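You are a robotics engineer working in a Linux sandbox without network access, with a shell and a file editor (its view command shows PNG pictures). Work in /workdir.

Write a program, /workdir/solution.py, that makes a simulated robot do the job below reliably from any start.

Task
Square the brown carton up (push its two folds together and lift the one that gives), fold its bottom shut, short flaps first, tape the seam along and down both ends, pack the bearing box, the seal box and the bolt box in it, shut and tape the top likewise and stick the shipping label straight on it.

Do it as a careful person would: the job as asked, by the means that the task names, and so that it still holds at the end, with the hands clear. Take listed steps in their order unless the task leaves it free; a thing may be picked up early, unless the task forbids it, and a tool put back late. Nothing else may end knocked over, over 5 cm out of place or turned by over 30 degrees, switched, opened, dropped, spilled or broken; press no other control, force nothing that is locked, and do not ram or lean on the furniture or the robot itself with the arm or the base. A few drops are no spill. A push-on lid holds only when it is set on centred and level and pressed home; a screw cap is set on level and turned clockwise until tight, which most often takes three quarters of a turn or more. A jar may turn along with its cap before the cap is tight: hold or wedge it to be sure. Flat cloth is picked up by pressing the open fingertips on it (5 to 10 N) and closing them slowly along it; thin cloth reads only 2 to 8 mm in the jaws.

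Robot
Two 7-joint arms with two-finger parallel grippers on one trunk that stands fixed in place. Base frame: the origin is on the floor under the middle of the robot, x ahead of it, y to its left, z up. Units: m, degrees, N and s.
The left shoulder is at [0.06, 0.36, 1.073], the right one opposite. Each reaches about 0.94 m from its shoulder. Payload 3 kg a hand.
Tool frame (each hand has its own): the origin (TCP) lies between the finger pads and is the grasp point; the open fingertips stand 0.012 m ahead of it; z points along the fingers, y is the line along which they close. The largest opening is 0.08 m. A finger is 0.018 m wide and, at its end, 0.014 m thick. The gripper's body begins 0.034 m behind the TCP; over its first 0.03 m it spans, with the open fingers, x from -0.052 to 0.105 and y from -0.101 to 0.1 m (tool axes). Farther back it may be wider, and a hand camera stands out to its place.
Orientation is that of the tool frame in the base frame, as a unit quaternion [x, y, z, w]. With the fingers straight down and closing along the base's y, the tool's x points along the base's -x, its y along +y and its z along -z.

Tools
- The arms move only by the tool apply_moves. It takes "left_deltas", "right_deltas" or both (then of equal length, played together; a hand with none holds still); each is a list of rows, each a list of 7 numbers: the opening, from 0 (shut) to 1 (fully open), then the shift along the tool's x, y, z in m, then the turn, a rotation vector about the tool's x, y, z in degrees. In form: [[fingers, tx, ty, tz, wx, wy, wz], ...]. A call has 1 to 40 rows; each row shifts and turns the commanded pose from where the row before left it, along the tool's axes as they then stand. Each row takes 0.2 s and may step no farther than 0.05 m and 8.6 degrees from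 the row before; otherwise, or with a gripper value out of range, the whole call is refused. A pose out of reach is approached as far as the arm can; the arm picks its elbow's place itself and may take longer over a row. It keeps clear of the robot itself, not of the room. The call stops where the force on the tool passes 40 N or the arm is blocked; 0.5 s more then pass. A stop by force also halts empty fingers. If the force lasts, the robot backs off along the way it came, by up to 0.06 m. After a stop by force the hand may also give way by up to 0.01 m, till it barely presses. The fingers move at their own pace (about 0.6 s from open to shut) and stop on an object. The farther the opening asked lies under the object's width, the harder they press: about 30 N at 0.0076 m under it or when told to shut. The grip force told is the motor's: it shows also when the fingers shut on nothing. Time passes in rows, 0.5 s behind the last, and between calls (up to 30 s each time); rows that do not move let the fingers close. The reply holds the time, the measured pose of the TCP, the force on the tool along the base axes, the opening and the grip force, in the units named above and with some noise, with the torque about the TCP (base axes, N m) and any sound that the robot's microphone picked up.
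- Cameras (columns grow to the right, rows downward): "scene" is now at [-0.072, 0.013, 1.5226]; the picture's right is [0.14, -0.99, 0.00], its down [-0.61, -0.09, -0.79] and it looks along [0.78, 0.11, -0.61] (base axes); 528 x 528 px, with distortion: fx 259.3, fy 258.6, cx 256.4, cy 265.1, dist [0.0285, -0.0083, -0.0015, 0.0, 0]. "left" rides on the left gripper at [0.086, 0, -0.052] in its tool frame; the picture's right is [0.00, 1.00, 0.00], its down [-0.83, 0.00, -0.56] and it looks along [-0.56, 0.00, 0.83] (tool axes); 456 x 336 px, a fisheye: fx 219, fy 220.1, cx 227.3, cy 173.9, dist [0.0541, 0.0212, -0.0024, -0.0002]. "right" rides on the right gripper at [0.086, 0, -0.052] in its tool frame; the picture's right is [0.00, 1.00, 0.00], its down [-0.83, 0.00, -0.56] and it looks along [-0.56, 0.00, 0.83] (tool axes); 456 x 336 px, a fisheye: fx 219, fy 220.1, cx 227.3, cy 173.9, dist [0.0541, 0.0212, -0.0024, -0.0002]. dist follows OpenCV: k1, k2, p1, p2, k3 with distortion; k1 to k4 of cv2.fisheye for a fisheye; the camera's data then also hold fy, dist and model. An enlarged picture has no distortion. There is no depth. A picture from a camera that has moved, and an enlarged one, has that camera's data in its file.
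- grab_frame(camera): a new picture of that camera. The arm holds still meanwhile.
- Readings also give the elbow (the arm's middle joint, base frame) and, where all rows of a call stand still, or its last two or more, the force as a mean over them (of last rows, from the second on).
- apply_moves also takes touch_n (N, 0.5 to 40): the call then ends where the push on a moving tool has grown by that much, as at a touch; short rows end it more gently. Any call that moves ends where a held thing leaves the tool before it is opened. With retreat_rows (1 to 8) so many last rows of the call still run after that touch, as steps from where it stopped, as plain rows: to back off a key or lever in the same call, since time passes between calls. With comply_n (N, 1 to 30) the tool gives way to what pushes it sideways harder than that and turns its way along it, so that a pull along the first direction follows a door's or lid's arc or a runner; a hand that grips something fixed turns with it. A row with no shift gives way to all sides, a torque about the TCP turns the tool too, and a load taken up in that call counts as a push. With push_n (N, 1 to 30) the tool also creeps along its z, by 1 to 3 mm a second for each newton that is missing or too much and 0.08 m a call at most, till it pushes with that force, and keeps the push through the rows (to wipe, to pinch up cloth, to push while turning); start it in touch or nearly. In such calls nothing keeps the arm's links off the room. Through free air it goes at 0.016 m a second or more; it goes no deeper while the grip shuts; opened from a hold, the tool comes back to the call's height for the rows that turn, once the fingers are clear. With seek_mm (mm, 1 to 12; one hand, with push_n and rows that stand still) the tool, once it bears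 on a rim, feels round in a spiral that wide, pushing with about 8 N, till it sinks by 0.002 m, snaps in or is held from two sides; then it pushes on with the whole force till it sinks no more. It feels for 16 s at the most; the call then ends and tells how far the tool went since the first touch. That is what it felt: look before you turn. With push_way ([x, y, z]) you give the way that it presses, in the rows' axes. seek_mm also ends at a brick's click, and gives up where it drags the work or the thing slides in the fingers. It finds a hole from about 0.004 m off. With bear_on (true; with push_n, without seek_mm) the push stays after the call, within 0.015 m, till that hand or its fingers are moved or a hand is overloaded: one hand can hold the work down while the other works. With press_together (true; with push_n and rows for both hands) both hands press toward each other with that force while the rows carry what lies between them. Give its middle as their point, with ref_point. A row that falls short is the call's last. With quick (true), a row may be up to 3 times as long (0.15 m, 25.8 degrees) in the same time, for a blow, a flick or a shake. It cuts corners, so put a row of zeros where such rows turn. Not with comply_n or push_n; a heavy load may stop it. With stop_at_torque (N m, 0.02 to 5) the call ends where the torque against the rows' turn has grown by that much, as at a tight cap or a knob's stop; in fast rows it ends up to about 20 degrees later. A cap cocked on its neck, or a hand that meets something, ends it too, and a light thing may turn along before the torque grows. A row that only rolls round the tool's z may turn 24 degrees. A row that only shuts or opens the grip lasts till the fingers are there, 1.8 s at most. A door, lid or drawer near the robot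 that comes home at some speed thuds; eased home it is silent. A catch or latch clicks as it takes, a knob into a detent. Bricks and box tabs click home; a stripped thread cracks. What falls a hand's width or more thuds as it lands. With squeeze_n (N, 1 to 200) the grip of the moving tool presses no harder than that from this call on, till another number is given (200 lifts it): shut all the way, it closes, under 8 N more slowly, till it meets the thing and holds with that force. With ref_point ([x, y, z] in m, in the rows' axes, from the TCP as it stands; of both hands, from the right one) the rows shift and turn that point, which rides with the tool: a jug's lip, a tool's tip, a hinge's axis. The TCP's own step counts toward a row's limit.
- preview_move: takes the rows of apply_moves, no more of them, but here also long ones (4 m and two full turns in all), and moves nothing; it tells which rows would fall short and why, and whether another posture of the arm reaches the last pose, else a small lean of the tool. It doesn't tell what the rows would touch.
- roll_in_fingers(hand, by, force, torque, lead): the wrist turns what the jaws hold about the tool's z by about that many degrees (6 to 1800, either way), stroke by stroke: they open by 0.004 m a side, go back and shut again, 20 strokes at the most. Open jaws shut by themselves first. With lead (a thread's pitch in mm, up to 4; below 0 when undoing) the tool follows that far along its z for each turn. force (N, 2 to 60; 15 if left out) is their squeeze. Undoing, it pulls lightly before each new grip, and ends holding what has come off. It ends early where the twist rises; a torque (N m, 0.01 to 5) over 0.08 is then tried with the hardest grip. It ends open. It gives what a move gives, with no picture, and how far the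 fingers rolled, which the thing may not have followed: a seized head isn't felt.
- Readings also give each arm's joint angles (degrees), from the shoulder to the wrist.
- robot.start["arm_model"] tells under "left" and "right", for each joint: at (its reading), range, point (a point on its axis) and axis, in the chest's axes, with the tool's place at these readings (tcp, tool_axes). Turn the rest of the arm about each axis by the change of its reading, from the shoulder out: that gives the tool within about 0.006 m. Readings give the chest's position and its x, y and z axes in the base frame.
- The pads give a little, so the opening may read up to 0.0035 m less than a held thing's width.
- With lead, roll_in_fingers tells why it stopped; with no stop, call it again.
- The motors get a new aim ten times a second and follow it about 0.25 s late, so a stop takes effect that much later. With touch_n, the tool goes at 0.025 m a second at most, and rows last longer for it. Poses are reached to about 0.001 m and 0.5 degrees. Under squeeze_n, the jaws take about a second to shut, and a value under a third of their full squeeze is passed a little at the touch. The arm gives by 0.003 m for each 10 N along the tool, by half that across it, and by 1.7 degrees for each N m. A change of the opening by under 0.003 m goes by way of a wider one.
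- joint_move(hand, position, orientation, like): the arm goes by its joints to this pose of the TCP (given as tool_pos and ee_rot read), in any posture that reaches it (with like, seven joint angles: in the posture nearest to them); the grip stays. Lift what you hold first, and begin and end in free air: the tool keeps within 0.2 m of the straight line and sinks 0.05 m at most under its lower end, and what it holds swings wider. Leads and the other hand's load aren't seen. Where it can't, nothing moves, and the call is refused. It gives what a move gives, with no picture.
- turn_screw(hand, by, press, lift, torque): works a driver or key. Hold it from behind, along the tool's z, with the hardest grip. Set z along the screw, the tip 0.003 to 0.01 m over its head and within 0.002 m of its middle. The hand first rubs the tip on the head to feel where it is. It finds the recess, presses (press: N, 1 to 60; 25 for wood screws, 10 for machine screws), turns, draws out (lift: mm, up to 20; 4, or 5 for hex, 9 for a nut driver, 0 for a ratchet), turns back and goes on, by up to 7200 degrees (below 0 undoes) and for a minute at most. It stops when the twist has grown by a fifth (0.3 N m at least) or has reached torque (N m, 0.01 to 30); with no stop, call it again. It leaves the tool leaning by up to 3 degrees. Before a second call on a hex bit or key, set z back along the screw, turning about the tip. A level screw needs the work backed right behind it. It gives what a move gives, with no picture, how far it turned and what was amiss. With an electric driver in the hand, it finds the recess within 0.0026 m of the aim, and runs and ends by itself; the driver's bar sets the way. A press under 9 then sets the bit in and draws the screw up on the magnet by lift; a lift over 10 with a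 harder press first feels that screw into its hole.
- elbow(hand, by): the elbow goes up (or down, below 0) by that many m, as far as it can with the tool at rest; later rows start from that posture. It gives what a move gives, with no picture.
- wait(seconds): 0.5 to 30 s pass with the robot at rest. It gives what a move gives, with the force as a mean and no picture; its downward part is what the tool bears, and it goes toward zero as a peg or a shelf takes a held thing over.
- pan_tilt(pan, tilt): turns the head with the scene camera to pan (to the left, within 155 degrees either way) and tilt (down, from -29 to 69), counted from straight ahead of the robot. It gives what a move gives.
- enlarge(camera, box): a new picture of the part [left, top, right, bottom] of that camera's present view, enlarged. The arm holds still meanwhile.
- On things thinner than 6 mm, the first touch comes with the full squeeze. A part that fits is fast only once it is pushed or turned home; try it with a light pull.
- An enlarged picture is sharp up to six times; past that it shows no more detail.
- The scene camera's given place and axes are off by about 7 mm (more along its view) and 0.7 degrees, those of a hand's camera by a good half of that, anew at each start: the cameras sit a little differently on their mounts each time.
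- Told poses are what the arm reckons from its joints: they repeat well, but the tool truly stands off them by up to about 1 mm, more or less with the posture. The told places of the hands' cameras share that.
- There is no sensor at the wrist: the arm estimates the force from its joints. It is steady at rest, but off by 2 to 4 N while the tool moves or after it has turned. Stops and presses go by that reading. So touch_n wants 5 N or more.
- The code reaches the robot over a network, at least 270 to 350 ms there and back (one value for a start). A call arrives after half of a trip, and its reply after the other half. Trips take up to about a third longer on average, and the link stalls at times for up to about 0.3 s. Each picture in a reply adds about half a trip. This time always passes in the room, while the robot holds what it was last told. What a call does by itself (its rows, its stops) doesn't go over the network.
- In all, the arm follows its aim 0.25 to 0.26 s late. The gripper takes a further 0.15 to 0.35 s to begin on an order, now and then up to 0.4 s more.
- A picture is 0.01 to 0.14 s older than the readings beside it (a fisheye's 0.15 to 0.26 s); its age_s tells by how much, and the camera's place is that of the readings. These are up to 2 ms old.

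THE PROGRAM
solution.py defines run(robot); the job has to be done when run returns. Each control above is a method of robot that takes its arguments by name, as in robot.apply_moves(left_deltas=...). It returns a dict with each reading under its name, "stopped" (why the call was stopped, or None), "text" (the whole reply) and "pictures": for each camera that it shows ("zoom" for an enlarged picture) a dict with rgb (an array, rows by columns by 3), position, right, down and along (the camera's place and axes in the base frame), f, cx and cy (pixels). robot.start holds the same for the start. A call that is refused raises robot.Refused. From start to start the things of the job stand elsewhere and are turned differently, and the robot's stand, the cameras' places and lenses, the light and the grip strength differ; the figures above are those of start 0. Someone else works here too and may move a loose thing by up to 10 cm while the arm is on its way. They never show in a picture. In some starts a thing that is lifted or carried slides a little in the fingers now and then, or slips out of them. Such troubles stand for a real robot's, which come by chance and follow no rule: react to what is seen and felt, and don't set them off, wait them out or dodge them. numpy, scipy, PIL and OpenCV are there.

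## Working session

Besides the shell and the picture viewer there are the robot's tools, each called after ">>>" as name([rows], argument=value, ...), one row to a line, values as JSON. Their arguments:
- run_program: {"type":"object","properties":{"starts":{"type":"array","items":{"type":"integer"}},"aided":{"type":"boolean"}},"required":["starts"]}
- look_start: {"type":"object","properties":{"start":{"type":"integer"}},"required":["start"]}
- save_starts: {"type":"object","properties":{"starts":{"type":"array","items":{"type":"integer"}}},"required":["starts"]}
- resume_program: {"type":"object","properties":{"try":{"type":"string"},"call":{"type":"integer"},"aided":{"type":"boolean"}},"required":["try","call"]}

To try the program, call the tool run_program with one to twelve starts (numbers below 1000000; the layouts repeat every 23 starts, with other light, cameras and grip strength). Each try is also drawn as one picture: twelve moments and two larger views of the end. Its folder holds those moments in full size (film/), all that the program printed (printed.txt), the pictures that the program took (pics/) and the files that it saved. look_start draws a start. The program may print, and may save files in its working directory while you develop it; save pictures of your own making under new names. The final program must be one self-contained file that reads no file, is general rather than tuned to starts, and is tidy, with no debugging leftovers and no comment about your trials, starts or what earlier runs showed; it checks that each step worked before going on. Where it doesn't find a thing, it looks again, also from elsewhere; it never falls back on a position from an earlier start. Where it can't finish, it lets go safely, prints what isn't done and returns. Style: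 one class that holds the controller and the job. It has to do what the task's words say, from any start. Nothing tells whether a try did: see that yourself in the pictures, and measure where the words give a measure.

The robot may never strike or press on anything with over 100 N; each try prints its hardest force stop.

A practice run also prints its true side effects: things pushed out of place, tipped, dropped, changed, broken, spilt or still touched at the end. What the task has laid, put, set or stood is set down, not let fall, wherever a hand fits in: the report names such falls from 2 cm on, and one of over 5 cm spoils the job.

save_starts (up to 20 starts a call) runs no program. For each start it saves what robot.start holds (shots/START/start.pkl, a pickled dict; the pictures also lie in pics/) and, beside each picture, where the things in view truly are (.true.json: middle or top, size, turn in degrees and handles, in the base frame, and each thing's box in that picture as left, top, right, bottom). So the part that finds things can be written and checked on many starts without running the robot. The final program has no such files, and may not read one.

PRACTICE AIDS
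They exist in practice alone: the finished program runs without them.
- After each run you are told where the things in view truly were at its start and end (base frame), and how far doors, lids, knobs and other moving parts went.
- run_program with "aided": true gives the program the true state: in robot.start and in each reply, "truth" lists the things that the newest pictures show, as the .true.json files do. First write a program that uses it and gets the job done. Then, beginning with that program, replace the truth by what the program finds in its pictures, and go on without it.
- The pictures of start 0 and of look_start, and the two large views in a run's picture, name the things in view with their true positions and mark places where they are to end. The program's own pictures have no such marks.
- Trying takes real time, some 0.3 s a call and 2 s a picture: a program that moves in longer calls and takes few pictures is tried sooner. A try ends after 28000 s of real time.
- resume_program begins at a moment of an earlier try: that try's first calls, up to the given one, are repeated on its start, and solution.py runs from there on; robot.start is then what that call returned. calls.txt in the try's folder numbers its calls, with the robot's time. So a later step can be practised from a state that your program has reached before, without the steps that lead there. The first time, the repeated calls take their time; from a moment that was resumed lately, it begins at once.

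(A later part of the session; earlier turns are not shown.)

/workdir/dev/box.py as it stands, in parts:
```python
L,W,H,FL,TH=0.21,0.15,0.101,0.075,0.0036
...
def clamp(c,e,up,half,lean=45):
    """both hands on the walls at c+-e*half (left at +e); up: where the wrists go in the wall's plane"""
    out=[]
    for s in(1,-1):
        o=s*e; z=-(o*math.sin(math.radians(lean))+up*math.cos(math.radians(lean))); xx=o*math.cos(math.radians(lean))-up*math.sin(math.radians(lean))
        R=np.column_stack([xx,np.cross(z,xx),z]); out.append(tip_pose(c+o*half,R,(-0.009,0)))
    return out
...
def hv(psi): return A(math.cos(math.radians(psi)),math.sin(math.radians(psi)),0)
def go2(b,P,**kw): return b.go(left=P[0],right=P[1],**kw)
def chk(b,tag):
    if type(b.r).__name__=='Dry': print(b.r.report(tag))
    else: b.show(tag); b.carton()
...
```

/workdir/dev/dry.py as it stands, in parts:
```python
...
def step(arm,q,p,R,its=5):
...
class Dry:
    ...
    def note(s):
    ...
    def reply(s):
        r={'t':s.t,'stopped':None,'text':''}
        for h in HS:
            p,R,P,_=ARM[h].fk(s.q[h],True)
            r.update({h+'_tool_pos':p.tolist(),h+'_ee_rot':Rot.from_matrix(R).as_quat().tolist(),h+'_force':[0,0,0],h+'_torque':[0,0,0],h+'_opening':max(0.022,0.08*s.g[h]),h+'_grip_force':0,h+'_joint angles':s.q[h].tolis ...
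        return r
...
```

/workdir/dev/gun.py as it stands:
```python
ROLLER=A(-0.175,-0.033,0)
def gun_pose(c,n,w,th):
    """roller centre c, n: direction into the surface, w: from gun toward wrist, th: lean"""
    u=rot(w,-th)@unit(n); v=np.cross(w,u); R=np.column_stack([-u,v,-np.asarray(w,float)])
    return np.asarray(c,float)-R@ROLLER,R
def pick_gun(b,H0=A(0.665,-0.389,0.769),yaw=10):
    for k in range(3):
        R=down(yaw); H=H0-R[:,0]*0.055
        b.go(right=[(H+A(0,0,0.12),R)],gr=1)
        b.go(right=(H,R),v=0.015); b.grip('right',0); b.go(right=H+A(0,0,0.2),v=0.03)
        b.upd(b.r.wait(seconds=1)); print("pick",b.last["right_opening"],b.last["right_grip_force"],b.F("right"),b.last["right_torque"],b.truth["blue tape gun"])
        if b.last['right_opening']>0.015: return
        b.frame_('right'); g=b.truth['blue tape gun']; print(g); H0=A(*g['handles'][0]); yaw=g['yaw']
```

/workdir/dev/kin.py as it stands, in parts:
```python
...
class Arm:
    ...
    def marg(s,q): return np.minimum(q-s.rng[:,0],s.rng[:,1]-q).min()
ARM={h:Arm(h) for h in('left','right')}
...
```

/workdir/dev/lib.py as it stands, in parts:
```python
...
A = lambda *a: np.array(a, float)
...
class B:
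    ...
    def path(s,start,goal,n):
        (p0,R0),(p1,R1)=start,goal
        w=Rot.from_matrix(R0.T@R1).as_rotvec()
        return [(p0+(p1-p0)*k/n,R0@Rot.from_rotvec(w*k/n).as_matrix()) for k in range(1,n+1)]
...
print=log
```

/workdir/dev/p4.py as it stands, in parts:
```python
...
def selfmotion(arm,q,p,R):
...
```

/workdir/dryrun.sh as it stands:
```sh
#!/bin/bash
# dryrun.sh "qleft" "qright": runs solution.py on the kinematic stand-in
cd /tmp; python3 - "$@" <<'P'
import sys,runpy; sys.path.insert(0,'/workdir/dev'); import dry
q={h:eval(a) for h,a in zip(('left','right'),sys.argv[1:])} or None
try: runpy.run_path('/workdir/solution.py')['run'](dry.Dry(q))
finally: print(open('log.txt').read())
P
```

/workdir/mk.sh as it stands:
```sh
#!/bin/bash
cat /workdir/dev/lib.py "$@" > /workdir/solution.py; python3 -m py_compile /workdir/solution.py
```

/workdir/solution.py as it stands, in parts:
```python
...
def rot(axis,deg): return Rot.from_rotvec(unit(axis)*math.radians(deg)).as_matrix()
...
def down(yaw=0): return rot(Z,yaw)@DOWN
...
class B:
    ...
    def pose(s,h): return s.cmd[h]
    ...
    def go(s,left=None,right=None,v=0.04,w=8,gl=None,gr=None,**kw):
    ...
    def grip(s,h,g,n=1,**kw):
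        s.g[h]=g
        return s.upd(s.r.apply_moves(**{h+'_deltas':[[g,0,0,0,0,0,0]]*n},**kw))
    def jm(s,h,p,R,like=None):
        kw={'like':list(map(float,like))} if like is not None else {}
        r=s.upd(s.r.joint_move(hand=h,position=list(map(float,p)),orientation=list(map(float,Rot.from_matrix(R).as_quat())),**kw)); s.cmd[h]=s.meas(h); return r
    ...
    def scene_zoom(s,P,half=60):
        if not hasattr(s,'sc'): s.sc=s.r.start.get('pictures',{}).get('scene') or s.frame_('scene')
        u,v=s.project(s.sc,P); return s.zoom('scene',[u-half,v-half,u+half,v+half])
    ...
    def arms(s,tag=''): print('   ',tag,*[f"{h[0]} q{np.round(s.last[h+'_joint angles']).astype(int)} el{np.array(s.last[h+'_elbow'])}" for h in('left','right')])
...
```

```bash
cd /workdir; for f in e11 e12 e16 e17 e19 e20 e22 e23 p4; do echo "## $f"; cat dev/$f.py; done; ls runs | tail -5; ls runs/037*
```

```text
## e11
def run(robot):
    b=B(robot); c=A(0.658,-0.038,0.866)
    #R=down(-1); P=c+A(-0.045,0,0.05+0.012)
    #b.go(left=(P+Z*0.1,R),right=(A(0.62,-0.35,1.05),down(10)),gl=1,gr=1); b.go(left=P+Z*0.04,v=0.02); b.go(left=P-Z*0.005,v=0.006); b.show('held'); b.carton()
    pick_gun(b)
    S=A(0.658-0.0786-0.012,0.02,0.866); t=-Y; n=X
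    gp=lambda s,d,th:gun_pose(S+t*s+n*d,n,Z,th)
    b.go(right=[A(0.45,-0.3,0.97),(gp(0,-0.06,0)[0]+Z*0.05,gp(0,0,0)[1]),gp(0,-0.03,0)]); b.arms(); print(b.truth['blue tape gun'],b.meas('right')[0])
    cur=A(0,-0.03,0)
    def to(s,d,th,k=5,pic=True):
        nonlocal cur
        b.play({'right':[gp(*(cur+(A(s,d,th)-cur)*i/k)) for i in range(1,k+1)]}); cur=A(s,d,th)
        p,R=b.meas('right'); e=p+R@ROLLER-(S+t*s+n*d)
        print((round(s,4),round(d,4),th),'roller err t,n,z',np.round(A(e@t,e@n,e[2])*1000,1),'F',np.round([b.F('right')@t,b.F('right')@n],1),'Tz',b.last['right_torque'][2],b.last['right_opening'],[l for l in b.last['text'].split('\n') if 'sound' in l or 'hear' in l])
        if pic: b.zoom('left',[98,0,358,260])
    to(0,-0.004,0,pic=False); to(0,0,0,pic=False); to(0,0.004,0,pic=False); to(0,0.007,0)
    to(0.015,0.007,0); to(0.05,0.007,0); to(0.1,0.007,0); to(0.11,-0.02,0); to(0.13,-0.04,0); b.carton()
## e12
def run(robot):
    b=B(robot); c=A(0.658,-0.038,0.866)
    b.go(left=b.pose('left')[0]+Z*0.12,v=0.02)
    b.go(left=clamp(c+Z*0.12,Y,Z,L/2+0.03)[0]); b.go(left=clamp(c,Y,Z,L/2+0.02)[0]); b.go(left=clamp(c,Y,Z,L/2+TH+0.001)[0],v=0.005)
    R=down(10); Hh=A(0.665,-0.389,0.769)-R[:,0]*0.055
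    b.go(right=[(Hh+A(0,0,0.12),R)],gr=1); b.go(right=(Hh,R),v=0.015)
    for g in(0,0.15,0.08,0.02,0.005):
        b.grip('right',g,3); print(g,b.last['right_grip_force'],b.last['right_opening'])
    b.grip('right',0,3,squeeze_n=100); print('sq100',b.last['right_grip_force'],b.last['right_opening'])
    b.grip('right',0.02,3); print(b.last['right_grip_force'],b.last['right_opening'])
    b.go(right=Hh+A(0,0,0.15),v=0.02)
    S=A(0.61,-0.038-0.1086-0.012,0.866); t=X; n=Y
    gp=lambda s,d,th:gun_pose(S+t*s+n*d,n,Z,th)
    b.go(right=[A(0.6,-0.42,0.92),(gp(0,-0.06,0)[0]+Z*0.05,gp(0,0,0)[1]),gp(0,-0.03,0)],v=0.02,w=5); b.arms(); print(b.truth['blue tape gun'],b.meas('right')[0])
    cur=A(0,-0.03,0)
    def to(s,d,th,k=5,pic=False):
        nonlocal cur
        b.play({'right':[gp(*(cur+(A(s,d,th)-cur)*i/k)) for i in range(1,k+1)]}); cur=A(s,d,th)
        p,R=b.meas('right'); e=p+R@ROLLER-(S+t*s+n*d)
        print((round(s,4),round(d,4),th),'roller err t,n,z',np.round(A(e@t,e@n,e[2])*1000,1),'F',np.round([b.F('right')@t,b.F('right')@n],1),'Tz',b.last['right_torque'][2],b.last['right_opening'],b.truth['blue tape gun']['yaw'],b.truth['blue tape gun']['tilt'])
        if pic: b.scene_zoom(S+t*(s-0.03)+n*d,30)
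    to(0,-0.004,0); to(0,0.004,0); to(0,0.012,0); to(0,0.02,0,pic=True)
    to(0.015,0.02,0); to(0.04,0.02,0); to(0.07,0.02,0,pic=True); to(0.08,0,0); to(0.09,-0.02,0,pic=True); to(0.1,-0.05,0,pic=True); b.carton(); b.zoom('right',[60,0,396,336])
## e16
def run(robot):
    b=B(robot); c=A(0.660,-0.071,0.866); psi=65; h=hv(psi); t=np.cross(Z,h); zt=0.9165; real=type(robot).__name__!='Dry'
    hz=A(c[0],c[1],zt); b.arms()
    near=lambda f,r,gap=0:pad_pose(hz-h*W/2,-h,f,r,36,gap)
    ne=lambda f,ov:edge_pose(hz-h*W/2,-h,f,30,ov)
    far=lambda f,r,gap=0:pad_pose(hz+h*W/2,h,f,r,30,gap)
    Rl=lean_R(h,0); hold=hz+h*0.047+Z*0.011
    p,R=ne(0,-0.008)
    b.go(left=(hold+Z*0.1,Rl),right=(p+Z*0.08,R),gl=1,gr=1); chk(b,'above')
    b.go(left=hold+Z*0.05,right=(p,R)); b.go(left=hold,v=0.01); chk(b,'short held')
    f0=0
    for f in(0,5,10,20,35,50,65,80):
        fs=np.linspace(f0,f,5)[1:]
        b.play({'right':[ne(x,np.interp(x,[0,35,65],[0.002,0.003,0.005])) for x in fs],'left':[(hold-Z*np.interp(x,[0,30],[0,0.006]),Rl) for x in fs]}); chk(b,f'near {f}'); f0=f
    if real: b.scene_zoom(c+Z*0.05,60)
## e17
def run(robot):
    b=B(robot); c=A(0.665,-0.073,0.866); psi=64; h=hv(psi); t=np.cross(Z,h); zt=0.9165; real=type(robot).__name__!='Dry'
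    hz=A(c[0],c[1],zt); b.arms()
    near=lambda f,r,gap=0:pad_pose(hz-h*W/2,-h,f,r,40,gap)
    fe=lambda f,ov:edge_pose(hz+h*W/2,h,f,np.interp(f,[50,90],[30,8]),ov)
    b.go(right=near(84,0.04),v=0.01); chk(b,'near back')
    p,R=fe(0,-0.008); hold=b.pose('left')[0]
    b.go(left=[hold+Z*0.1,(p+Z*0.02,R),(p,R)]); b.go(right=near(92,0.04)); chk(b,'at far')
    f0=0
    for f in(0,10,35,65,80,92):
        fs=np.linspace(f0,f,5)[1:]
        b.play({'left':[fe(x,np.interp(x,[0,35,65,90],[0.003,0.003,0.005,0.0])) for x in fs]}); chk(b,f'far {f}'); f0=f
    if real: b.scene_zoom(c+Z*0.05,60)
    b.go(right=[b.pose('right')[0]+Z*0.08-h*0.05,(A(0.6,-0.36,1.05),down(10))]); chk(b,'right off')
    z=TH-0.003
    b.go(left=tip_pose(hz+Z*z,lean_R(h,0)),gl=0.0,v=0.01); b.grip('left',0); chk(b,'shut')
    b.go(left=tip_pose(hz+Z*z+t*0.05,lean_R(t,0)),v=0.01); chk(b,'twisted')
    b.go(left=tip_pose(hz+Z*z+t*0.07,lean_R(t,25),(0.009,0)),v=0.01); chk(b,'long held')
    if real: b.scene_zoom(c+Z*0.05,60)
## e19
def run(robot):
    b=B(robot); c=A(0.6637,-0.078,0.866); psi=64; h=hv(psi); t=np.cross(Z,h); zt=0.9165; real=type(robot).__name__!='Dry'
    hz=A(c[0],c[1],zt); b.arms()
    b.go(left=b.pose('left')[0]+Z*0.06+h*0.03,right=b.pose('right')[0]+Z*0.07-h*0.04,v=0.02); chk(b,'free')
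    Rh=lean_R(t,20); p,_=tip_pose(hz+t*0.075+Z*(TH-0.005),Rh,(0.009,0))
    b.go(left=[b.pose('left')[0]+Z*0.03,(p+Z*0.1,Rh)],right=(A(0.6,-0.36,1.05),down(10)),gl=0.6); chk(b,'above')
    b.go(left=p,v=0.01); chk(b,'long held')
    if real: b.scene_zoom(c+Z*0.05,60)
    b.upd(robot.elbow(hand='right',by=0.1))
    R=down(10); Hd=A(0.665,-0.389,0.769)-R[:,0]*0.060
    b.go(right=[(Hd+A(0,0,0.12),R)],gr=0.7)
    b.go(right=(Hd,R),v=0.015); b.grip('right',0); b.go(right=[Hd+A(0,0,0.005),Hd+A(0,0,0.02),Hd+A(0,0,0.1)],v=0.01); chk(b,'picked')
    G=lambda s,z,f:gun_pose(hz+t*s+Z*z,-Z,-h,f)
    R1=G(0,0,-90)[1]
    b.go(right=(A(0.70,-0.32,1.03),R1),v=0.015,w=5); chk(b,'rolled')
    b.go(right=[(A(0.72,-0.28,1.08),G(0,0,-45)[1]),(A(0.74,-0.24,1.08),G(0,0,0)[1]),G(-0.15,-0.045,40)]); chk(b,'upright')
    if real: b.scene_zoom(c+Z*0.05-t*0.12,70); b.frame_('right')
    else:
      K=A([-0.15,-0.045,40],[-0.12,-0.045,40],[-0.12,0,40],[-0.11,0.012,30],[0,0.012,0],[0.04,0.012,0])
      for k in K: b.go(right=G(*k)); chk(b,str(k))
      b.go(left=(A(0.6,0.3,1.1),down(-10)))
      for k in A([0.11,0.012,-30],[0.12,0,-40],[0.12,-0.06,-60],[0.13,-0.06,-30]): b.go(right=G(*k)); chk(b,str(k))
## e20
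def run(robot):
    b=B(robot); c=A(0.679,-0.061,0.866); psi=62; h=hv(psi); t=np.cross(Z,h); zt=0.9165; real=type(robot).__name__!='Dry'
    hz=A(c[0],c[1],zt); b.arms()
    if real: b.cmd['left']=(b.cmd['left'][0]-A(-0.0008,-0.003,0.0082),b.cmd['left'][1]); b.cmd['right']=(b.cmd['right'][0]+Z*0.002,b.cmd['right'][1])
    b.g['right']=0
    Rh=lean_R(t,20); p,_=tip_pose(hz+t*0.08+Z*(TH-0.006),Rh,(0.009,0))
    b.go(left=b.pose('left')[0]+Z*0.07,v=0.02); b.go(left=(p+Z*0.06,Rh),gl=0.45); b.go(left=p,v=0.01); chk(b,'long held')
    G=lambda s,z,f:gun_pose(hz+t*s+Z*z,-Z,-h,f)
    b.go(right=G(-0.135,-0.045,40)); chk(b,'near wall')
    for k in A([-0.121,-0.045,40],[-0.117,-0.045,40],[-0.117,-0.02,40],[-0.117,0.0,40],[-0.113,0.009,35],[-0.105,0.012,30],[-0.06,0.012,10],[0,0.012,0]):
        b.go(right=G(*k),v=0.005,w=3); chk(b,str(k))
    if real:
        b.scene_zoom(c+Z*0.05-t*0.08,45)
## e22
def run(robot):
    b=B(robot); c=A(0.679,-0.061,0.866); psi=62; h=hv(psi); t=np.cross(Z,h); zt=0.9165; real=type(robot).__name__!='Dry'
    hz=A(c[0],c[1],zt); b.arms()
    G=lambda s,z,f:gun_pose(hz+t*s+Z*z,-Z,-h,f)
    if real: b.cmd['right']=G(0,0.012,0)
    b.g['right']=0
    p,R=tip_pose(A(0.669,-0.076,zt)+hv(64)*0.062+Z*(TH-0.006),lean_R(hv(64),35),(0.009,0))
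    b.go(left=[(p+h*0.15+Z*0.12,R),(p+h*0.02+Z*0.03,R)],gl=1); b.go(left=p,v=0.01); chk(b,'left holds')
    s0=0.105+0.0045
    for k in A([0.05,0.012,-15],[0.10,0.012,-30],[s0+0.002,0.008,-40],[s0+0.007,0.0,-48],[s0+0.007,-0.025,-52],[s0+0.007,-0.05,-52]):
        b.go(right=G(*k),v=0.005,w=3); chk(b,str(k))
    if real: b.zoom('left',[0,0,456,336])
    for k in A([s0+0.009,-0.05,-42],[s0+0.011,-0.05,-36],[s0+0.013,-0.05,-30],[s0+0.016,-0.05,-22],[s0+0.05,-0.04,-22]):
        b.go(right=G(*k),v=0.005,w=3); chk(b,str(k))
    b.go(right=G(0.2,0.02,-22)); chk(b,'away')
    b.go(right=G(0.1,0.1,0)); b.go(right=G(-0.1,0.1,0));chk(b,'away')
    if real: b.scene_zoom(c+Z*0.03+t*0.08,45)
## e23
def run(robot):
    b=B(robot); c=A(0.679,-0.061,0.866); psi=62; h=hv(psi); t=np.cross(Z,h); zt=0.9165; real=type(robot).__name__!='Dry'
    hz=A(c[0],c[1],zt); b.arms()
    G=lambda s,z,f:gun_pose(hz+t*s+Z*(z-0.0035),-Z,-h,f)
    s0=0.105+0.0045
    b.cmd['right']=G(s0+0.002,0.0115,-40); b.cmd['right']=(b.cmd['right'][0]+A(0.001,-0.001,0.0035),b.cmd['right'][1]); b.g['right']=0
    G=lambda s,z,f:gun_pose(hz+t*s+Z*z,-Z,-h,f)
    p,R=tip_pose(A(0.669,-0.076,zt)+hv(64)*0.062+Z*(TH-0.006),lean_R(hv(64),35),(0.009,0)); b.cmd['left']=(p,R)
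    b.go(left=p-Z*0.004); b.show('left')
    K=[[s0+0.016,0.008,-50],[s0+0.016,-0.012,-60]]+[[s0+d,-0.012,-60] for d in(0.012,0.010,0.008,0.006,0.004)]+[[s0+0.004,z,-60] for z in np.arange(-0.02,-0.081,-0.008)]
    for k in A(*K,[s0+0.006,-0.055,-56],[s0+0.008,-0.055,-40],[s0+0.05,-0.04,-40]):
        b.go(right=G(*k),v=0.005,w=3); b.show(str(k))
    b.go(right=G(0.2,0.02,-22)); chk(b,'away')
    b.go(right=G(0.1,0.1,0)); b.go(right=G(-0.1,0.1,0));chk(b,'away')
    if real: b.scene_zoom(c+Z*0.03+t*0.08,45)
## p4
import sys; sys.path.insert(0,'/workdir/dev')
from lib import *; from kin import *; from dry import *
from builtins import print
exec(open('/workdir/dev/box.py').read()); exec(open('/workdir/dev/gun.py').read())
arm=ARM['right']
def selfmotion(arm,q,p,R):
    out=[]
    for sg in(1,-1):
        x=q.copy(); prev=None; seq=[]
        for k in range(120):
            a,B,Pt,Ax=arm.fk(x,True); n=np.linalg.svd(np.vstack([np.cross(Ax,a-Pt).T,Ax.T]))[2][-1]*4
            if prev is None: n*=sg
            elif n@prev<0: n=-n
            prev=n; x,e=step(arm,x+n,p,R)
            if e>1e-3 or arm.marg(x)<1: break
            seq.append(x)
        out=seq[::-1]+[q] if sg==1 else out+seq
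    return out
if __name__=='__main__':
    hz=A(.67,-.075,.9165); h=hv(65); t=np.cross(Z,h)
    G=lambda s,z,f:gun_pose(hz+t*s+Z*z,-Z,-h,f)
    q,e=step(arm,A(-50,82,97,114,54,-4,48),*G(0,.012,0),20)
    for x in selfmotion(arm,q,*G(0,.012,0))[::3]:
        y=x; m=99;E=0
        K=A([0,0.012,0],[0.11,0.012,-30],[0.12,0,-45],[0.12,-0.05,-50]); K=np.vstack([np.linspace(a,b,8)[1:] for a,b in zip(K,K[1:])])
        for k in K: y,e=step(arm,y,*G(*k)); m=min(m,arm.marg(y)); E=max(E,e)
        print(np.round(x),arm.fk(x,True)[2][3],'->',np.round(y),round(m),round(E*1000))
033_start9
034_start9
035_start9
036_start9
037_start9
calls.txt
film
film.png
log.txt
pics
printed.txt
solution.py
```

View /workdir/runs/037_start9/film.png

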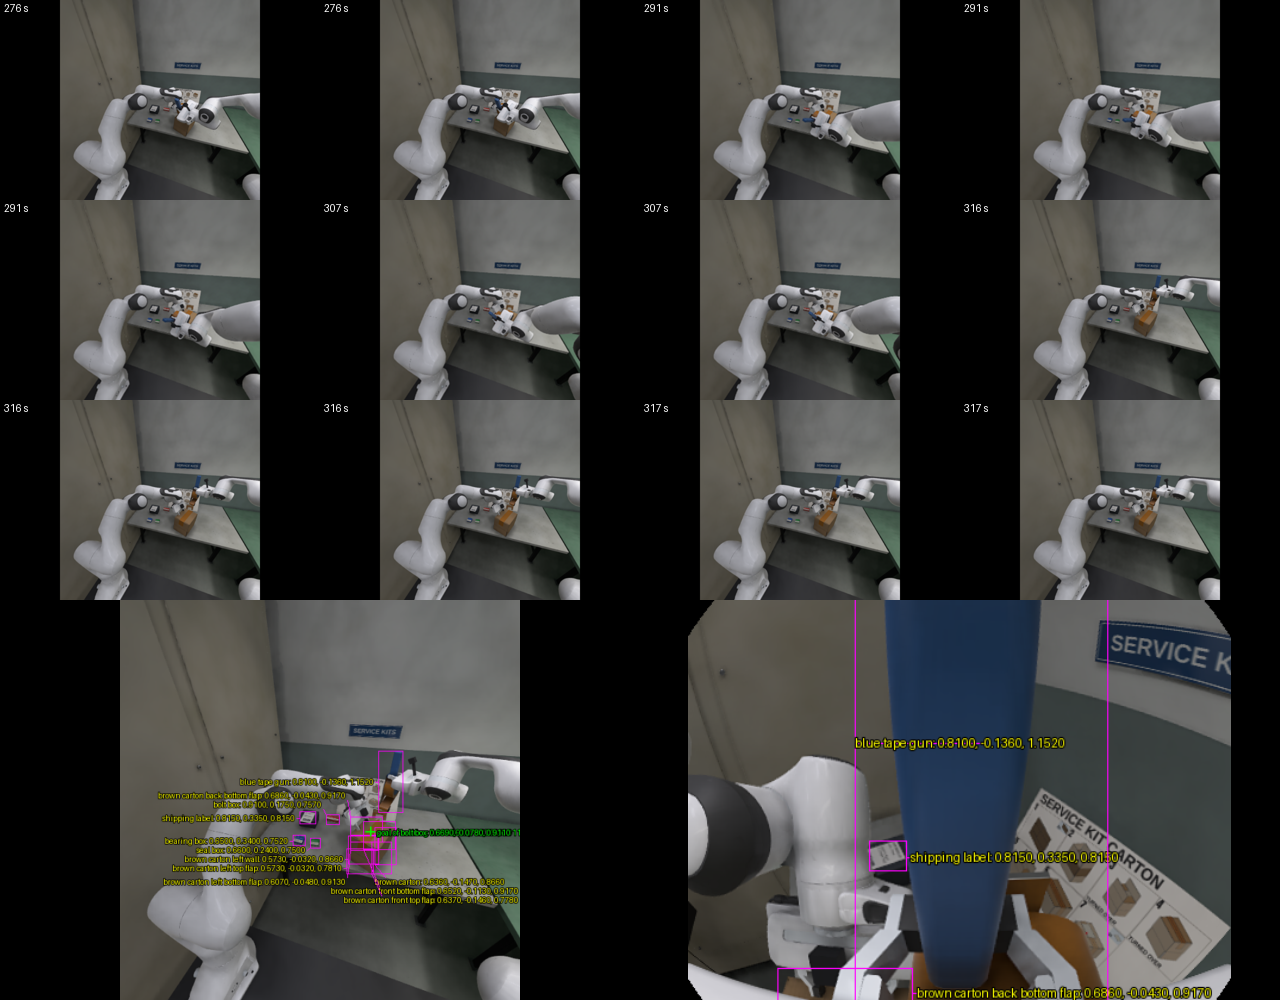

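View /workdir/start0/pics/000_scene.png

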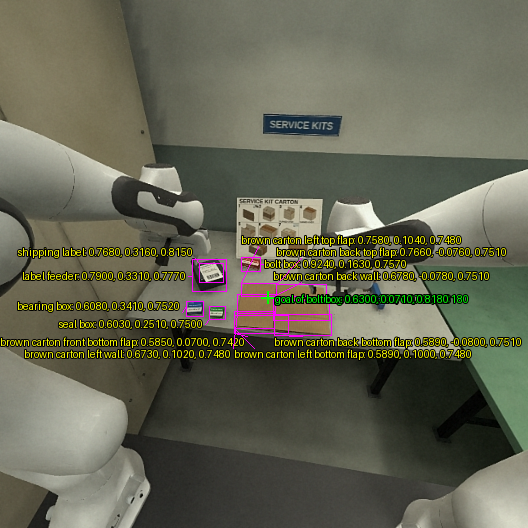

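```bash
cd /workdir; cat > dev/p7.py <<'E'
import sys; sys.path.insert(0,'/workdir/dev')
from lib import *; from kin import *; from dry import *
from builtins import print
exec(open('/workdir/dev/box.py').read())
from p4 import selfmotion
def cl(c,p,half,psi,lean=45):
    h=hv(psi); t=np.cross(Z,h); return clamp(c,h,Z*math.cos(math.radians(p))+t*math.sin(math.radians(p)),half,lean)
def track(arm,q,P):
    m=99;E=0;ey=0;q4=999;ez=9
    for p,R in P:
        q,e=step(arm,q,p,R); m=min(m,arm.marg(q)); E=max(E,e); el=arm.fk(q,True)[2][3]; ey=max(ey,el[1]); q4=min(q4,q[3]); ez=min(ez,el[2])
    return q,m,E,ey,q4,ez
def interp(a,b,n=20):
    w=Rot.from_matrix(a[1].T@b[1]).as_rotvec()
    return [(a[0]+(b[0]-a[0])*k/n,a[1]@Rot.from_rotvec(w*k/n).as_matrix()) for k in range(1,n+1)]
if __name__=='__main__':
  c=A(0.669,-0.078,0.866); hw=0.0786
  for psi0,psi1 in((65,65),(65,90),(90,90)):
   for p0,p1 in((45,-45),(-45,45),(30,-60),(-30,60),(60,-30),(-60,30)):
    out=''
    for i,hd in enumerate(('left','right')):
        arm=ARM[hd]; P=[cl(c+Z*0.04*math.sin(k*math.pi)+A(0,0.03,-0.017)*k,p0+(p1-p0)*k,hw,psi0+(psi1-psi0)*k)[i] for k in np.linspace(0,1,14)]
        q=track(arm,arm.at,interp(arm.fk(arm.at),P[0]))[0]
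        best=None
        for x in selfmotion(arm,q,*P[0])[::3]:
            r=track(arm,x,P); sc=min(r[1],(0.50-r[3])*1000,r[4]-35)-r[2]*3000
            if best is None or sc>best[0]: best=(sc,x,r)
        sc,x,r=best; out+=f' | {hd[0]} sc {sc:.0f} m {r[1]:.0f} e {r[2]*1000:.0f} ey {r[3]:.2f} ez {r[5]:.2f} q4 {r[4]:.0f} '+str(np.round(x).astype(int).tolist()).replace(' ','')
    print(psi0,psi1,p0,p1,out)
E
time python3 dev/p7.py
```

```text
65 65 45 -45  | l sc -137 m 12 e 45 ey 0.48 ez 1.06 q4 34 [-36,87,71,99,-40,18,-113] | r sc -318 m 3 e 107 ey 0.00 ez 1.15 q4 94 [42,24,-18,125,-161,26,116]
65 65 -45 45  | l sc -1074 m 15 e 353 ey 0.29 ez 1.03 q4 21 [13,76,10,32,36,107,-74] | r sc 5 m 5 e 0 ey 0.00 ez 1.25 q4 108 [43,45,-45,108,88,92,-90]
65 65 30 -60  | l sc -215 m 19 e 68 ey 0.32 ez 1.06 q4 25 [-1,48,28,93,53,37,-153] | r sc -3 m 0 e 1 ey 0.00 ez 1.16 q4 105 [-34,47,50,138,-2,-33,-84]
65 65 -30 60  | l sc -1860 m 13 e 615 ey 0.37 ez 1.02 q4 19 [2,79,44,36,2,96,-78] | r sc -80 m 0 e 27 ey 0.00 ez 1.01 q4 116 [70,76,-79,116,119,112,-93]
65 65 60 -30  | l sc -42 m 2 e 14 ey 0.28 ez 1.07 q4 34 [19,43,2,98,104,50,-207] | r sc -120 m 2 e 41 ey 0.00 ez 1.02 q4 115 [-48,47,64,129,-162,37,53]
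65 65 -60 30  | l sc -436 m 17 e 141 ey 0.38 ez 1.03 q4 23 [27,68,5,64,57,112,-86] | r sc 25 m 25 e 0 ey 0.00 ez 1.23 q4 101 [33,48,-38,101,86,101,-79]
65 90 45 -45  | l sc 38 m 40 e 0 ey 0.40 ez 1.17 q4 73 [-20,59,53,99,44,19,-169] | r sc -601 m 2 e 201 ey 0.00 ez 1.19 q4 94 [42,24,-18,125,-161,26,116]
65 90 -45 45  | l sc -1350 m 14 e 445 ey 0.28 ez 1.04 q4 20 [13,76,10,32,36,107,-74] | r sc 26 m 26 e 0 ey 0.00 ez 1.24 q4 108 [48,50,-52,108,93,97,-90]
65 90 30 -60  | l sc 24 m 25 e 0 ey 0.42 ez 1.10 q4 59 [-24,65,57,96,4,26,-126] | r sc -3 m 0 e 1 ey 0.00 ez 1.10 q4 65 [-34,47,50,138,-2,-33,-84]
65 90 -30 60  | l sc -159 m 6 e 49 ey 0.51 ez 1.04 q4 36 [2,79,44,36,2,96,-78] | r sc 12 m 12 e 0 ey 0.00 ez 1.20 q4 114 [59,50,-60,114,98,89,-100]
65 90 60 -30  | l sc 21 m 21 e 0 ey 0.15 ez 1.14 q4 82 [71,70,-64,103,143,87,-187] | r sc -120 m 2 e 41 ey 0.00 ez 1.07 q4 90 [-48,47,64,129,-162,37,53]
65 90 -60 30  | l sc -262 m 5 e 79 ey 0.45 ez 1.01 q4 11 [27,68,5,64,57,112,-86] | r sc 42 m 42 e 0 ey 0.00 ez 1.22 q4 101 [39,52,-45,101,91,106,-79]
90 90 45 -45  | l sc 9 m 9 e 0 ey 0.43 ez 1.15 q4 74 [-27,67,60,118,3,-24,-124] | r sc 19 m 19 e 0 ey 0.00 ez 1.15 q4 79 [-53,69,66,129,2,-14,-136]
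90 90 -45 45  | l sc 25 m 25 e 0 ey 0.19 ez 1.14 q4 68 [42,67,-46,68,90,107,-80] | r sc 28 m 28 e 0 ey 0.00 ez 1.15 q4 75 [36,66,-54,75,85,117,-93]
90 90 30 -60  | l sc 24 m 24 e 0 ey 0.42 ez 1.10 q4 59 [-25,59,57,116,6,-9,-108] | r sc 30 m 30 e 0 ey 0.00 ez 1.12 q4 65 [-49,57,64,125,21,0,-133]
90 90 -30 60  | l sc 9 m 9 e 0 ey 0.17 ez 1.18 q4 80 [51,61,-50,80,90,96,-94] | r sc 11 m 11 e 0 ey 0.00 ez 1.17 q4 87 [47,65,-62,87,90,110,-107]
90 90 60 -30  | l sc -462 m 1 e 152 ey 0.51 ez 1.03 q4 81 [-41,94,73,101,-163,13,1] | r sc 2 m 2 e 0 ey 0.00 ez 1.00 q4 91 [-63,97,69,110,-136,4,-36]
90 90 -60 30  | l sc 22 m 23 e 0 ey 0.45 ez 1.09 q4 58 [-10,76,48,58,15,87,-48] | r sc 31 m 31 e 0 ey 0.00 ez 1.14 q4 66 [-18,66,33,66,24,97,-60]
real	0m17.913s
user	0m17.713s
sys	0m0.097s
```

```bash
cd /workdir; cat > dev/plan.py <<'E'
"""posture search: record a stage's tool paths, track them from many postures at once"""
import sys; sys.path.insert(0,'/workdir/dev')
import numpy as np, runpy
from scipy.spatial.transform import Rotation as Rot
from kin import ARM
import dry
def fkb(arm,Q):
    N=len(Q); R=np.tile(np.eye(3),(N,1,1)); t=np.zeros((N,3)); P=np.empty((N,7,3)); Ax=np.empty((N,7,3))
    for i in range(7):
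        P[:,i]=R@arm.pt[i]+t; Ax[:,i]=R@arm.ax[i]
        a=np.radians(Q[:,i]-arm.at[i])[:,None,None]; k=arm.ax[i]; K=np.array([[0,-k[2],k[1]],[k[2],0,-k[0]],[-k[1],k[0],0]])
        r=np.eye(3)+np.sin(a)*K+(1-np.cos(a))*(K@K)
        t=t+np.einsum('nij,nj->ni',R,arm.pt[i]-r@arm.pt[i]); R=R@r
    return R@arm.tcp+t,R@arm.R,P,Ax
def stepb(arm,Q,p,R,its=3,cap=0.15):
    for i in range(its+1):
        a,B,P,Ax=fkb(arm,Q)
        e=np.c_[p-a,0.3*Rot.from_matrix(R@B.transpose(0,2,1)).as_rotvec()]; n=np.linalg.norm(e,axis=1)
        if i==its: break
        e*=np.minimum(1,cap/np.maximum(n,1e-9))[:,None]
        J=np.concatenate([np.cross(Ax,a[:,None]-P),0.3*Ax],2)
        d=np.einsum('nij,nj->ni',J,np.linalg.solve(J.transpose(0,2,1)@J+2e-4*np.eye(6),e[...,None])[...,0])
        Q=np.clip(Q+np.degrees(d),arm.rng[:,0],arm.rng[:,1])
    return Q,n,P
def postures(arm,p,R,N=500,seed=0):
    rg=np.random.default_rng(seed); Q=rg.uniform(arm.rng[:,0],arm.rng[:,1],(N,7)); Q[:,3]=rg.uniform(60,150,N); Q[:,5]=rg.uniform(-20,140,N)
    Q,n,P=stepb(arm,Q,p,R,40); Q=Q[(n<5e-4)&(Q[:,3]>28)]; out=[]
    for q in Q:
        if not any(np.abs(q-o).max()<7 for o in out): out.append(q)
    return np.array(out)
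def score(arm,Q,path):
    N=len(Q); m=np.full(N,99.); E=np.zeros(N); ey=np.full(N,-9.); ez=np.full(N,9.); q4=np.full(N,999.); iy=np.full(N,9.); jump=np.zeros(N); mj=np.zeros(N,int); mi=np.zeros(N,int)
    sg=1 if arm.h=='left' else -1
    for i,(p,R) in enumerate(path):
        Q0=Q; Q,n,P=stepb(arm,Q,p,R); M=np.minimum(Q-arm.rng[:,0],arm.rng[:,1]-Q); w=M.min(1)<m; mj[w]=M.argmin(1)[w]+1; mi[w]=i; m=np.minimum(m,M.min(1))
        E=np.maximum(E,n); ey=np.maximum(ey,sg*P[:,3:,1].max(1) if sg>0 else -P[:,3,1]); iy=np.minimum(iy,sg*P[:,3,1]); ez=np.minimum(ez,P[:,3,2]); q4=np.minimum(q4,Q[:,3]); jump=np.maximum(jump,np.abs(Q-Q0).max(1))
    sc=np.minimum.reduce([m,q4-35,(0.51-ey)*700 if sg>0 else m,(ez-0.93)*400,(iy-0.05)*400])-np.maximum(0,E-0.001)*3000-np.maximum(0,jump-25)
    return sc,dict(m=m,j=mj,i=mi,e=E*1000,ey=ey*100,iy=iy*100,ez=ez*100,q4=q4,jump=jump),Q
class Rec(dry.Dry):
    """records the paths; a joint_move begins a new leg"""
    def __init__(s,*a): super().__init__(*a); s.legs={h:[[s.cmd[h]]] for h in dry.HS}; s.tags={h:[[]] for h in dry.HS}
    def apply_moves(s,left_deltas=None,right_deltas=None,**kw):
        for h,d in zip(dry.HS,(left_deltas,right_deltas)):
            for r in d or []:
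                p,R=s.cmd[h]; s.cmd[h]=(p+R@r[1:4],R@Rot.from_rotvec(r[4:],degrees=True).as_matrix()); s.g[h]=r[0]
                l=s.legs[h][-1]
                if np.linalg.norm(s.cmd[h][0]-l[-1][0])>0.015 or Rot.from_matrix(s.cmd[h][1].T@l[-1][1]).magnitude()>0.06: l.append(s.cmd[h])
        return s.reply()
    def joint_move(s,hand,position,orientation,like=None):
        s.cmd[hand]=(np.array(position),Rot.from_quat(orientation).as_matrix()); s.legs[hand].append([s.cmd[hand]]); s.tags[hand].append([]); return s.reply()
    def elbow(s,hand,by): return s.reply()
    def reply(s):
        r=super().reply()
        for h in dry.HS: r[h+'_tool_pos']=s.cmd[h][0].tolist(); r[h+'_ee_rot']=Rot.from_matrix(s.cmd[h][1]).as_quat().tolist()
        return r
    def report(s,tag=''):
        for h in dry.HS: s.tags[h][-1].append((len(s.legs[h][-1]),tag))
        return ''
def fmt(q): return str(np.round(q).astype(int).tolist()).replace(' ','')
def best(r,top=3,first=1):
    for h in dry.HS:
        for k,leg in enumerate(r.legs[h]):
            if k<first or len(leg)<2: continue
            Q=postures(ARM[h],*leg[0]); 
            if not len(Q): print(h,k,'no posture'); continue
            sc,info,Qe=score(ARM[h],Q,leg); seen=[]
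            for i in np.argsort(-sc):
                if any(np.abs(Q[i]-o).max()<25 for o in seen): continue
                seen.append(Q[i]); tag=next((t for n,t in r.tags[h][k] if n>info['i'][i]),'end')
                print(h,k,f'sc {sc[i]:.0f}',' '.join(f'{a} {v[i]:.0f}' for a,v in info.items() if a!='i'),f'@{tag}',fmt(Q[i]),'->',fmt(Qe[i]))
                if len(seen)==top: break
if __name__=='__main__':
    import os; os.chdir('/tmp'); r=Rec(); runpy.run_path('/workdir/solution.py')['run'](r); best(r)
E
cat >> dev/dry.py <<'E'
    def joint_move(s,hand,position,orientation,like=None):
        s.cmd[hand]=(np.array(position),Rot.from_quat(orientation).as_matrix())
        s.q[hand],e=step(ARM[hand],np.array(s.q[hand] if like is None else like,float),*s.cmd[hand],30); s.st['err']=max(s.st['err'],e); s.note(); return s.reply()
E
sed -i "s/if type(b.r).__name__=='Dry': print(b.r.report(tag))/if hasattr(type(b.r),'report'): print(b.r.report(tag))/" dev/box.py
cat > dev/e24.py <<'E'
def run(robot):
    b=B(robot); c=A(0.669,-0.078,0.866); psi=65; h=hv(psi); t=np.cross(Z,h); real=not hasattr(type(robot),'report')
    b.g['right']=0; b.arms()
    b.go(left=[b.pose('left')[0]+Z*0.05+h*0.03,(A(0.6,0.25,1.08),down(-60))]); chk(b,'left off')
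    R=down(10); Hd=A(0.665,-0.389,0.769)-R[:,0]*0.060
    b.go(right=[(A(0.72,-0.36,1.10),rot(np.cross(Z,hv(45)),-50)@down(45)),(Hd+Z*0.16,R)],v=0.02,w=5); chk(b,'flat')
    b.go(right=Hd+Z*0.03,v=0.02); b.go(right=Hd+Z*0.002,v=0.005); b.grip('right',0.6); chk(b,'set'); b.go(right=Hd+Z*0.2)
    if real: print(b.truth['blue tape gun'])
    def cl(c,p,half,psi=90):
        h=hv(psi); t=np.cross(Z,h); return clamp(c,h,Z*math.cos(math.radians(p))+t*math.sin(math.radians(p)),half)
    hw=W/2+TH; P0,P1=-52,38; ov=0.005
    P=cl(c+Z*0.14,20,hw+0.04,65); b.jm('left',*P[0],QL); b.jm('right',*P[1],QR)
    go2(b,cl(c,20,hw+0.02,65),gl=0.8,gr=0.8); chk(b,'beside')
    go2(b,cl(c,20,hw-ov,65),v=0.01); chk(b,'clamped')
    c1=A(0.66,-0.04,0.866)
    go2(b,[cl(c+(c1-c)*k+Z*0.008*min(1,4*k,4-4*k),20,hw-ov,65+25*k) for k in np.linspace(0,1,9)],v=0.01); chk(b,'yawed')
    def tip(c0,z1,lift):
        go2(b,cl(c0,20,hw+0.015),v=0.01)
        go2(b,[cl(c0,p,hw+0.015) for p in np.linspace(20,P0,10)]); go2(b,cl(c0,P0,hw-ov),v=0.01); chk(b,'clamped')
        c1=A(c0[0],c0[1],z1); top=A(c0[0],c0[1],lift)
        go2(b,[cl(top,P0,hw-ov)]+[cl(top,p,hw-ov) for p in np.linspace(P0,P1,14)],v=0.02); chk(b,'tipped')
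        go2(b,cl(c1+Z*0.008,P1,hw-ov),v=0.02); go2(b,cl(c1,P1,hw-ov),v=0.004); chk(b,'down')
        go2(b,cl(c1,P1,hw+0.015),v=0.01); chk(b,'free')
        if real: b.scene_zoom(c1,60)
    tip(c1,0.74+L/2+TH,0.925)
    tip(A(c1[0],c1[1],0.74+L/2+TH),0.74+2*TH+H/2,0.875)
    go2(b,[(p+Z*0.2,R) for p,R in cl(A(0.66,-0.04,0.8),20,hw+0.05)]); chk(b,'up')
QL=QR=None
E
./mk.sh dev/box.py dev/gun.py dev/e24.py; time python3 dev/plan.py
```

```text
left 1 sc -2997 m 0 j 6 e 952 ey 49 iy 3 ez 94 q4 6 jump 139 @yawed [64,85,-97,86,132,117,-132] -> [2,17,19,118,69,32,119]
left 1 sc -3018 m 0 j 6 e 954 ey 48 iy 3 ez 94 q4 6 jump 155 @yawed [-36,82,88,87,-43,57,-86] -> [2,17,18,118,69,32,119]
left 1 sc -3019 m 0 j 6 e 954 ey 58 iy 3 ez 94 q4 6 jump 139 @yawed [-32,62,70,89,-11,49,-102] -> [-2,17,23,118,68,31,119]
right 1 sc -2965 m 0 j 5 e 947 ey 62 iy 5 ez 94 q4 6 jump 124 @yawed [-53,5,71,134,88,17,-138] -> [-67,69,83,123,-47,30,-65]
right 1 sc -3396 m 0 j 2 e 1086 ey 35 iy 3 ez 95 q4 6 jump 138 @beside [-87,-99,79,141,137,101,-109] -> [-164,-99,164,6,-150,-33,-209]
right 1 sc -3396 m 0 j 5 e 1086 ey 35 iy 4 ez 95 q4 6 jump 138 @yawed [-100,-3,116,134,92,24,-138] -> [-164,-99,164,6,-150,-33,-209]
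real	0m2.471s
user	0m2.414s
sys	0m0.067s
```

```bash
cd /workdir; python3 - <<'E'
s=open('dev/box.py').read()
s=s.replace("def go2(b,P,**kw): return b.go(left=P[0],right=P[1],**kw)","def go2(b,P,**kw):\n    if isinstance(P[0],list): return b.go(left=[p[0] for p in P],right=[p[1] for p in P],**kw)\n    return b.go(left=P[0],right=P[1],**kw)")
open('dev/box.py','w').write(s)
E
./mk.sh dev/box.py dev/gun.py dev/e24.py; time python3 dev/plan.py
```

```text
left 1 sc 27 m 27 j 7 e 0 ey 24 iy 15 ez 115 q4 67 jump 11 @free [50,45,-50,84,84,83,-141] -> [64,22,-51,116,85,52,-139]
left 1 sc 19 m 19 j 1 e 0 ey 23 iy 12 ez 114 q4 67 jump 10 @clamped [-124,-51,120,84,91,89,-141] -> [-106,-30,116,116,91,60,-139]
left 1 sc 16 m 16 j 7 e 0 ey 30 iy 23 ez 116 q4 68 jump 14 @free [30,36,-19,85,65,70,-138] -> [30,15,-13,117,75,41,-137]
right 1 sc 30 m 30 j 7 e 0 ey 24 iy 13 ez 114 q4 71 jump 9 @free [101,33,-92,135,105,50,-133] -> [73,34,-74,119,92,71,-144]
right 1 sc 26 m 26 j 7 e 0 ey 31 iy 16 ez 115 q4 71 jump 11 @free [86,5,-70,134,93,25,-138] -> [65,24,-63,119,85,62,-144]
right 1 sc 19 m 19 j 7 e 0 ey 33 iy 22 ez 117 q4 72 jump 11 @free [53,2,-37,134,91,22,-138] -> [44,15,-38,120,76,52,-143]
real	0m1.133s
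user	0m1.284s
sys	0m0.044s
```

```bash
cd /workdir; sed -i 's/^QL=QR=None/QL=[40,40,-35,85,75,76,-139]; QR=[75,12,-60,134,95,30,-138]/' dev/e24.py; ./mk.sh dev/box.py dev/gun.py dev/e24.py; ./dryrun.sh "[1,50,32,76,13,61,-99]" "[-43,47,75,93,72,26,58]"
```

```text
     l q[  1  50  32  76  13  61 -99] el[0.3462 0.3113 1.2225] r q[-43  47  75  93  72  26  58] el[ 0.2941 -0.4692  1.2729]
left off       marg L51(j2) R52(j2) q4 73/93 q6 58/26 ely 0.34 gap 162 err 0 | [-7,0,19,117,0,63,-48] [-43,47,75,93,72,26,58]
flat           marg L57(j4) R52(j2) q4 117/94 q6 63/21 ely 0.34 gap 329 err 0 | [-7,0,19,117,0,63,-48] [-29,33,31,99,-20,54,1]
set            marg L57(j4) R50(j2) q4 117/97 q6 63/40 ely 0.34 gap 499 err 0 | [-7,0,19,117,0,63,-48] [-24,49,24,97,-29,40,5]
beside         marg L48(j2) R40(j4) q4 84/98 q6 63/24 ely 0.34 gap 217 err 0 | [40,51,-30,85,82,69,-149] [68,33,-53,130,122,44,-154]
clamped        marg L49(j2) R41(j5) q4 85/127 q6 67/42 ely 0.20 gap 167 err 0 | [42,50,-29,86,82,67,-149] [69,35,-52,127,123,42,-151]
yawed          marg L49(j2) R41(j5) q4 86/116 q6 46/42 ely 0.20 gap 167 err 0 | [50,36,-30,110,100,46,-151] [60,41,-50,116,104,61,-154]
clamped        marg L39(j2) R37(j2) q4 68/72 q6 47/62 ely 0.25 gap 167 err 0 | [28,60,-25,68,73,103,-77] [31,62,-40,72,78,113,-84]
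tipped         marg L34(j7) R35(j7) q4 69/73 q6 38/53 ely 0.25 gap 167 err 0 | [52,27,-29,115,114,38,-175] [64,31,-52,122,114,53,-174]
down           marg L27(j7) R29(j7) q4 113/120 q6 39/54 ely 0.21 gap 167 err 0 | [50,37,-27,113,123,42,-182] [60,41,-46,120,123,57,-180]
free           marg L26(j7) R28(j7) q4 114/121 q6 43/58 ely 0.20 gap 187 err 0 | [49,36,-28,115,122,44,-183] [58,41,-47,121,122,59,-181]
clamped        marg L36(j7) R35(j2) q4 68/71 q6 44/59 ely 0.25 gap 167 err 0 | [27,62,-23,68,72,102,-77] [30,64,-38,71,77,112,-84]
tipped         marg L28(j7) R30(j7) q4 68/72 q6 40/55 ely 0.25 gap 167 err 0 | [48,33,-25,114,120,40,-181] [59,36,-46,121,119,55,-179]
down           marg L22(j7) R25(j7) q4 110/117 q6 41/56 ely 0.20 gap 167 err 0 | [46,43,-24,110,127,44,-187] [55,47,-41,117,127,59,-184]
free           marg L21(j7) R24(j7) q4 111/118 q6 45/60 ely 0.19 gap 182 err 0 | [45,42,-24,112,126,45,-188] [54,46,-42,118,126,60,-185]
up             marg L29(j7) R30(j7) q4 114/119 q6 42/58 ely 0.27 gap 211 err 0 | [47,17,-32,117,79,46,-138] [62,22,-58,119,83,59,-144]
```

>>> resume_program(try="037_start9", call=128, aided=true)

```text
start 9: the program ran to its end; ended at 387 s after 30 calls; force stops 0; side effects: none; picture: runs/038_start9/film.png
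truly, at the start (base frame, m): bearing box middle [0.65, 0.34, 0.752], turned -93.0 degrees; brown carton inside top [0.685, 0.06, 0.818], turned -90.0 degrees; seal box middle [0.66, 0.24, 0.75], turned -86.0 degrees; bolt box middle [0.91, 0.175, 0.757], turned -93.0 degrees; shipping label middle [0.815, 0.335, 0.815], turned -90.0 degrees; brown carton back bottom flap middle [0.641, -0.09, 0.751], turned to 0.0 degrees (shut 90.0, open 0.0); brown carton right bottom flap middle [0.645, -0.12, 0.744], turned to -0.0 degrees (shut 90.0, open 0.0); brown carton front bottom flap middle [0.641, 0.06, 0.742], turned to 0.0 degrees (shut 90.0, open 0.0); brown carton left bottom flap middle [0.645, 0.09, 0.748], turned to 0.0 degrees (shut 90.0, open 0.0); brown carton back wall middle [0.73, -0.09, 0.751], turned to 178.0 degrees (shut 90.0, open 0.0); brown carton left wall middle [0.73, 0.09, 0.748], turned to 2.0 degrees (shut 90.0, open 0.0); brown carton back top flap middle [0.819, -0.09, 0.751], turned to 0.0 degrees (shut 90.0, open 0.0); brown carton front top flap middle [0.819, 0.06, 0.742], turned to 0.0 degrees (shut 90.0, open 0.0); brown carton left top flap middle [0.815, 0.09, 0.748], turned to 0.0 degrees (shut 90.0, open 0.0); blue tape gun middle [0.754, -0.356, 0.769], turned 10.0 degrees
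truly, at the end (base frame, m): brown carton middle [0.66, -0.118, 0.792], turned 180.0 degrees; bearing box middle [0.65, 0.34, 0.752], turned -93.0 degrees; seal box middle [0.66, 0.24, 0.75], turned -86.0 degrees; bolt box middle [0.91, 0.175, 0.757], turned -93.0 degrees; shipping label middle [0.815, 0.335, 0.815], turned -90.0 degrees; brown carton front top flap middle [0.66, -0.118, 0.881], turned to 0.1 degrees (shut 90.0, open 0.0); brown carton back top flap middle [0.66, 0.035, 0.881], turned to 0.6 degrees (shut 90.0, open 0.0); brown carton right top flap middle [0.553, -0.041, 0.877], turned to 0.0 degrees (shut 90.0, open 0.0); brown carton left top flap middle [0.766, -0.042, 0.877], turned to 0.4 degrees (shut 90.0, open 0.0); brown carton back wall middle [0.66, 0.036, 0.793], turned to 90.2 degrees (shut 90.0, open 0.0); brown carton right wall middle [0.553, -0.041, 0.792], turned to 89.8 degrees (shut 90.0, open 0.0); brown carton left wall middle [0.767, -0.041, 0.792], turned to 89.8 degrees (shut 90.0, open 0.0); brown carton front bottom flap middle [0.66, -0.08, 0.742], turned to 90.0 degrees (shut 90.0, open 0.0); brown carton back bottom flap middle [0.66, -0.002, 0.742], turned to 90.0 degrees (shut 90.0, open 0.0); brown carton left bottom flap middle [0.729, -0.041, 0.746], turned to 89.7 degrees (shut 90.0, open 0.0); blue tape gun middle [0.753, -0.358, 0.769], turned 11.0 degrees
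truly, parts that move: brown carton back bottom flap turns from 90 (shut) to 0 (open) degrees: 0 at the start, 0 to 90.3 on the way, 90 at the end; brown carton right bottom flap turns from 90 (shut) to 0 (open) degrees: -0 at the start, -0 to 89.7 on the way, 89.7 at the end; brown carton front bottom flap turns from 90 (shut) to 0 (open) degrees: 0 at the start, 0 to 90.2 on the way, 90 at the end; brown carton left bottom flap turns from 90 (shut) to 0 (open) degrees: 0 at the start, 0 to 90 on the way, 89.7 at the end; brown carton back wall turns from 90 (shut) to 0 (open) degrees: 178 at the start, 90.2 to 178 on the way, 90.2 at the end; brown carton left wall turns from 90 (shut) to 0 (open) degrees: 2 at the start, 2 to 89.8 on the way, 89.8 at the end; brown carton back top flap turns from 90 (shut) to 0 (open) degrees: 0 at the start, -1 to 0.6 on the way, 0.6 at the end; brown carton front top flap turns from 90 (shut) to 0 (open) degrees: 0 at the start, 0 to 3.5 on the way, 0.1 at the end
```

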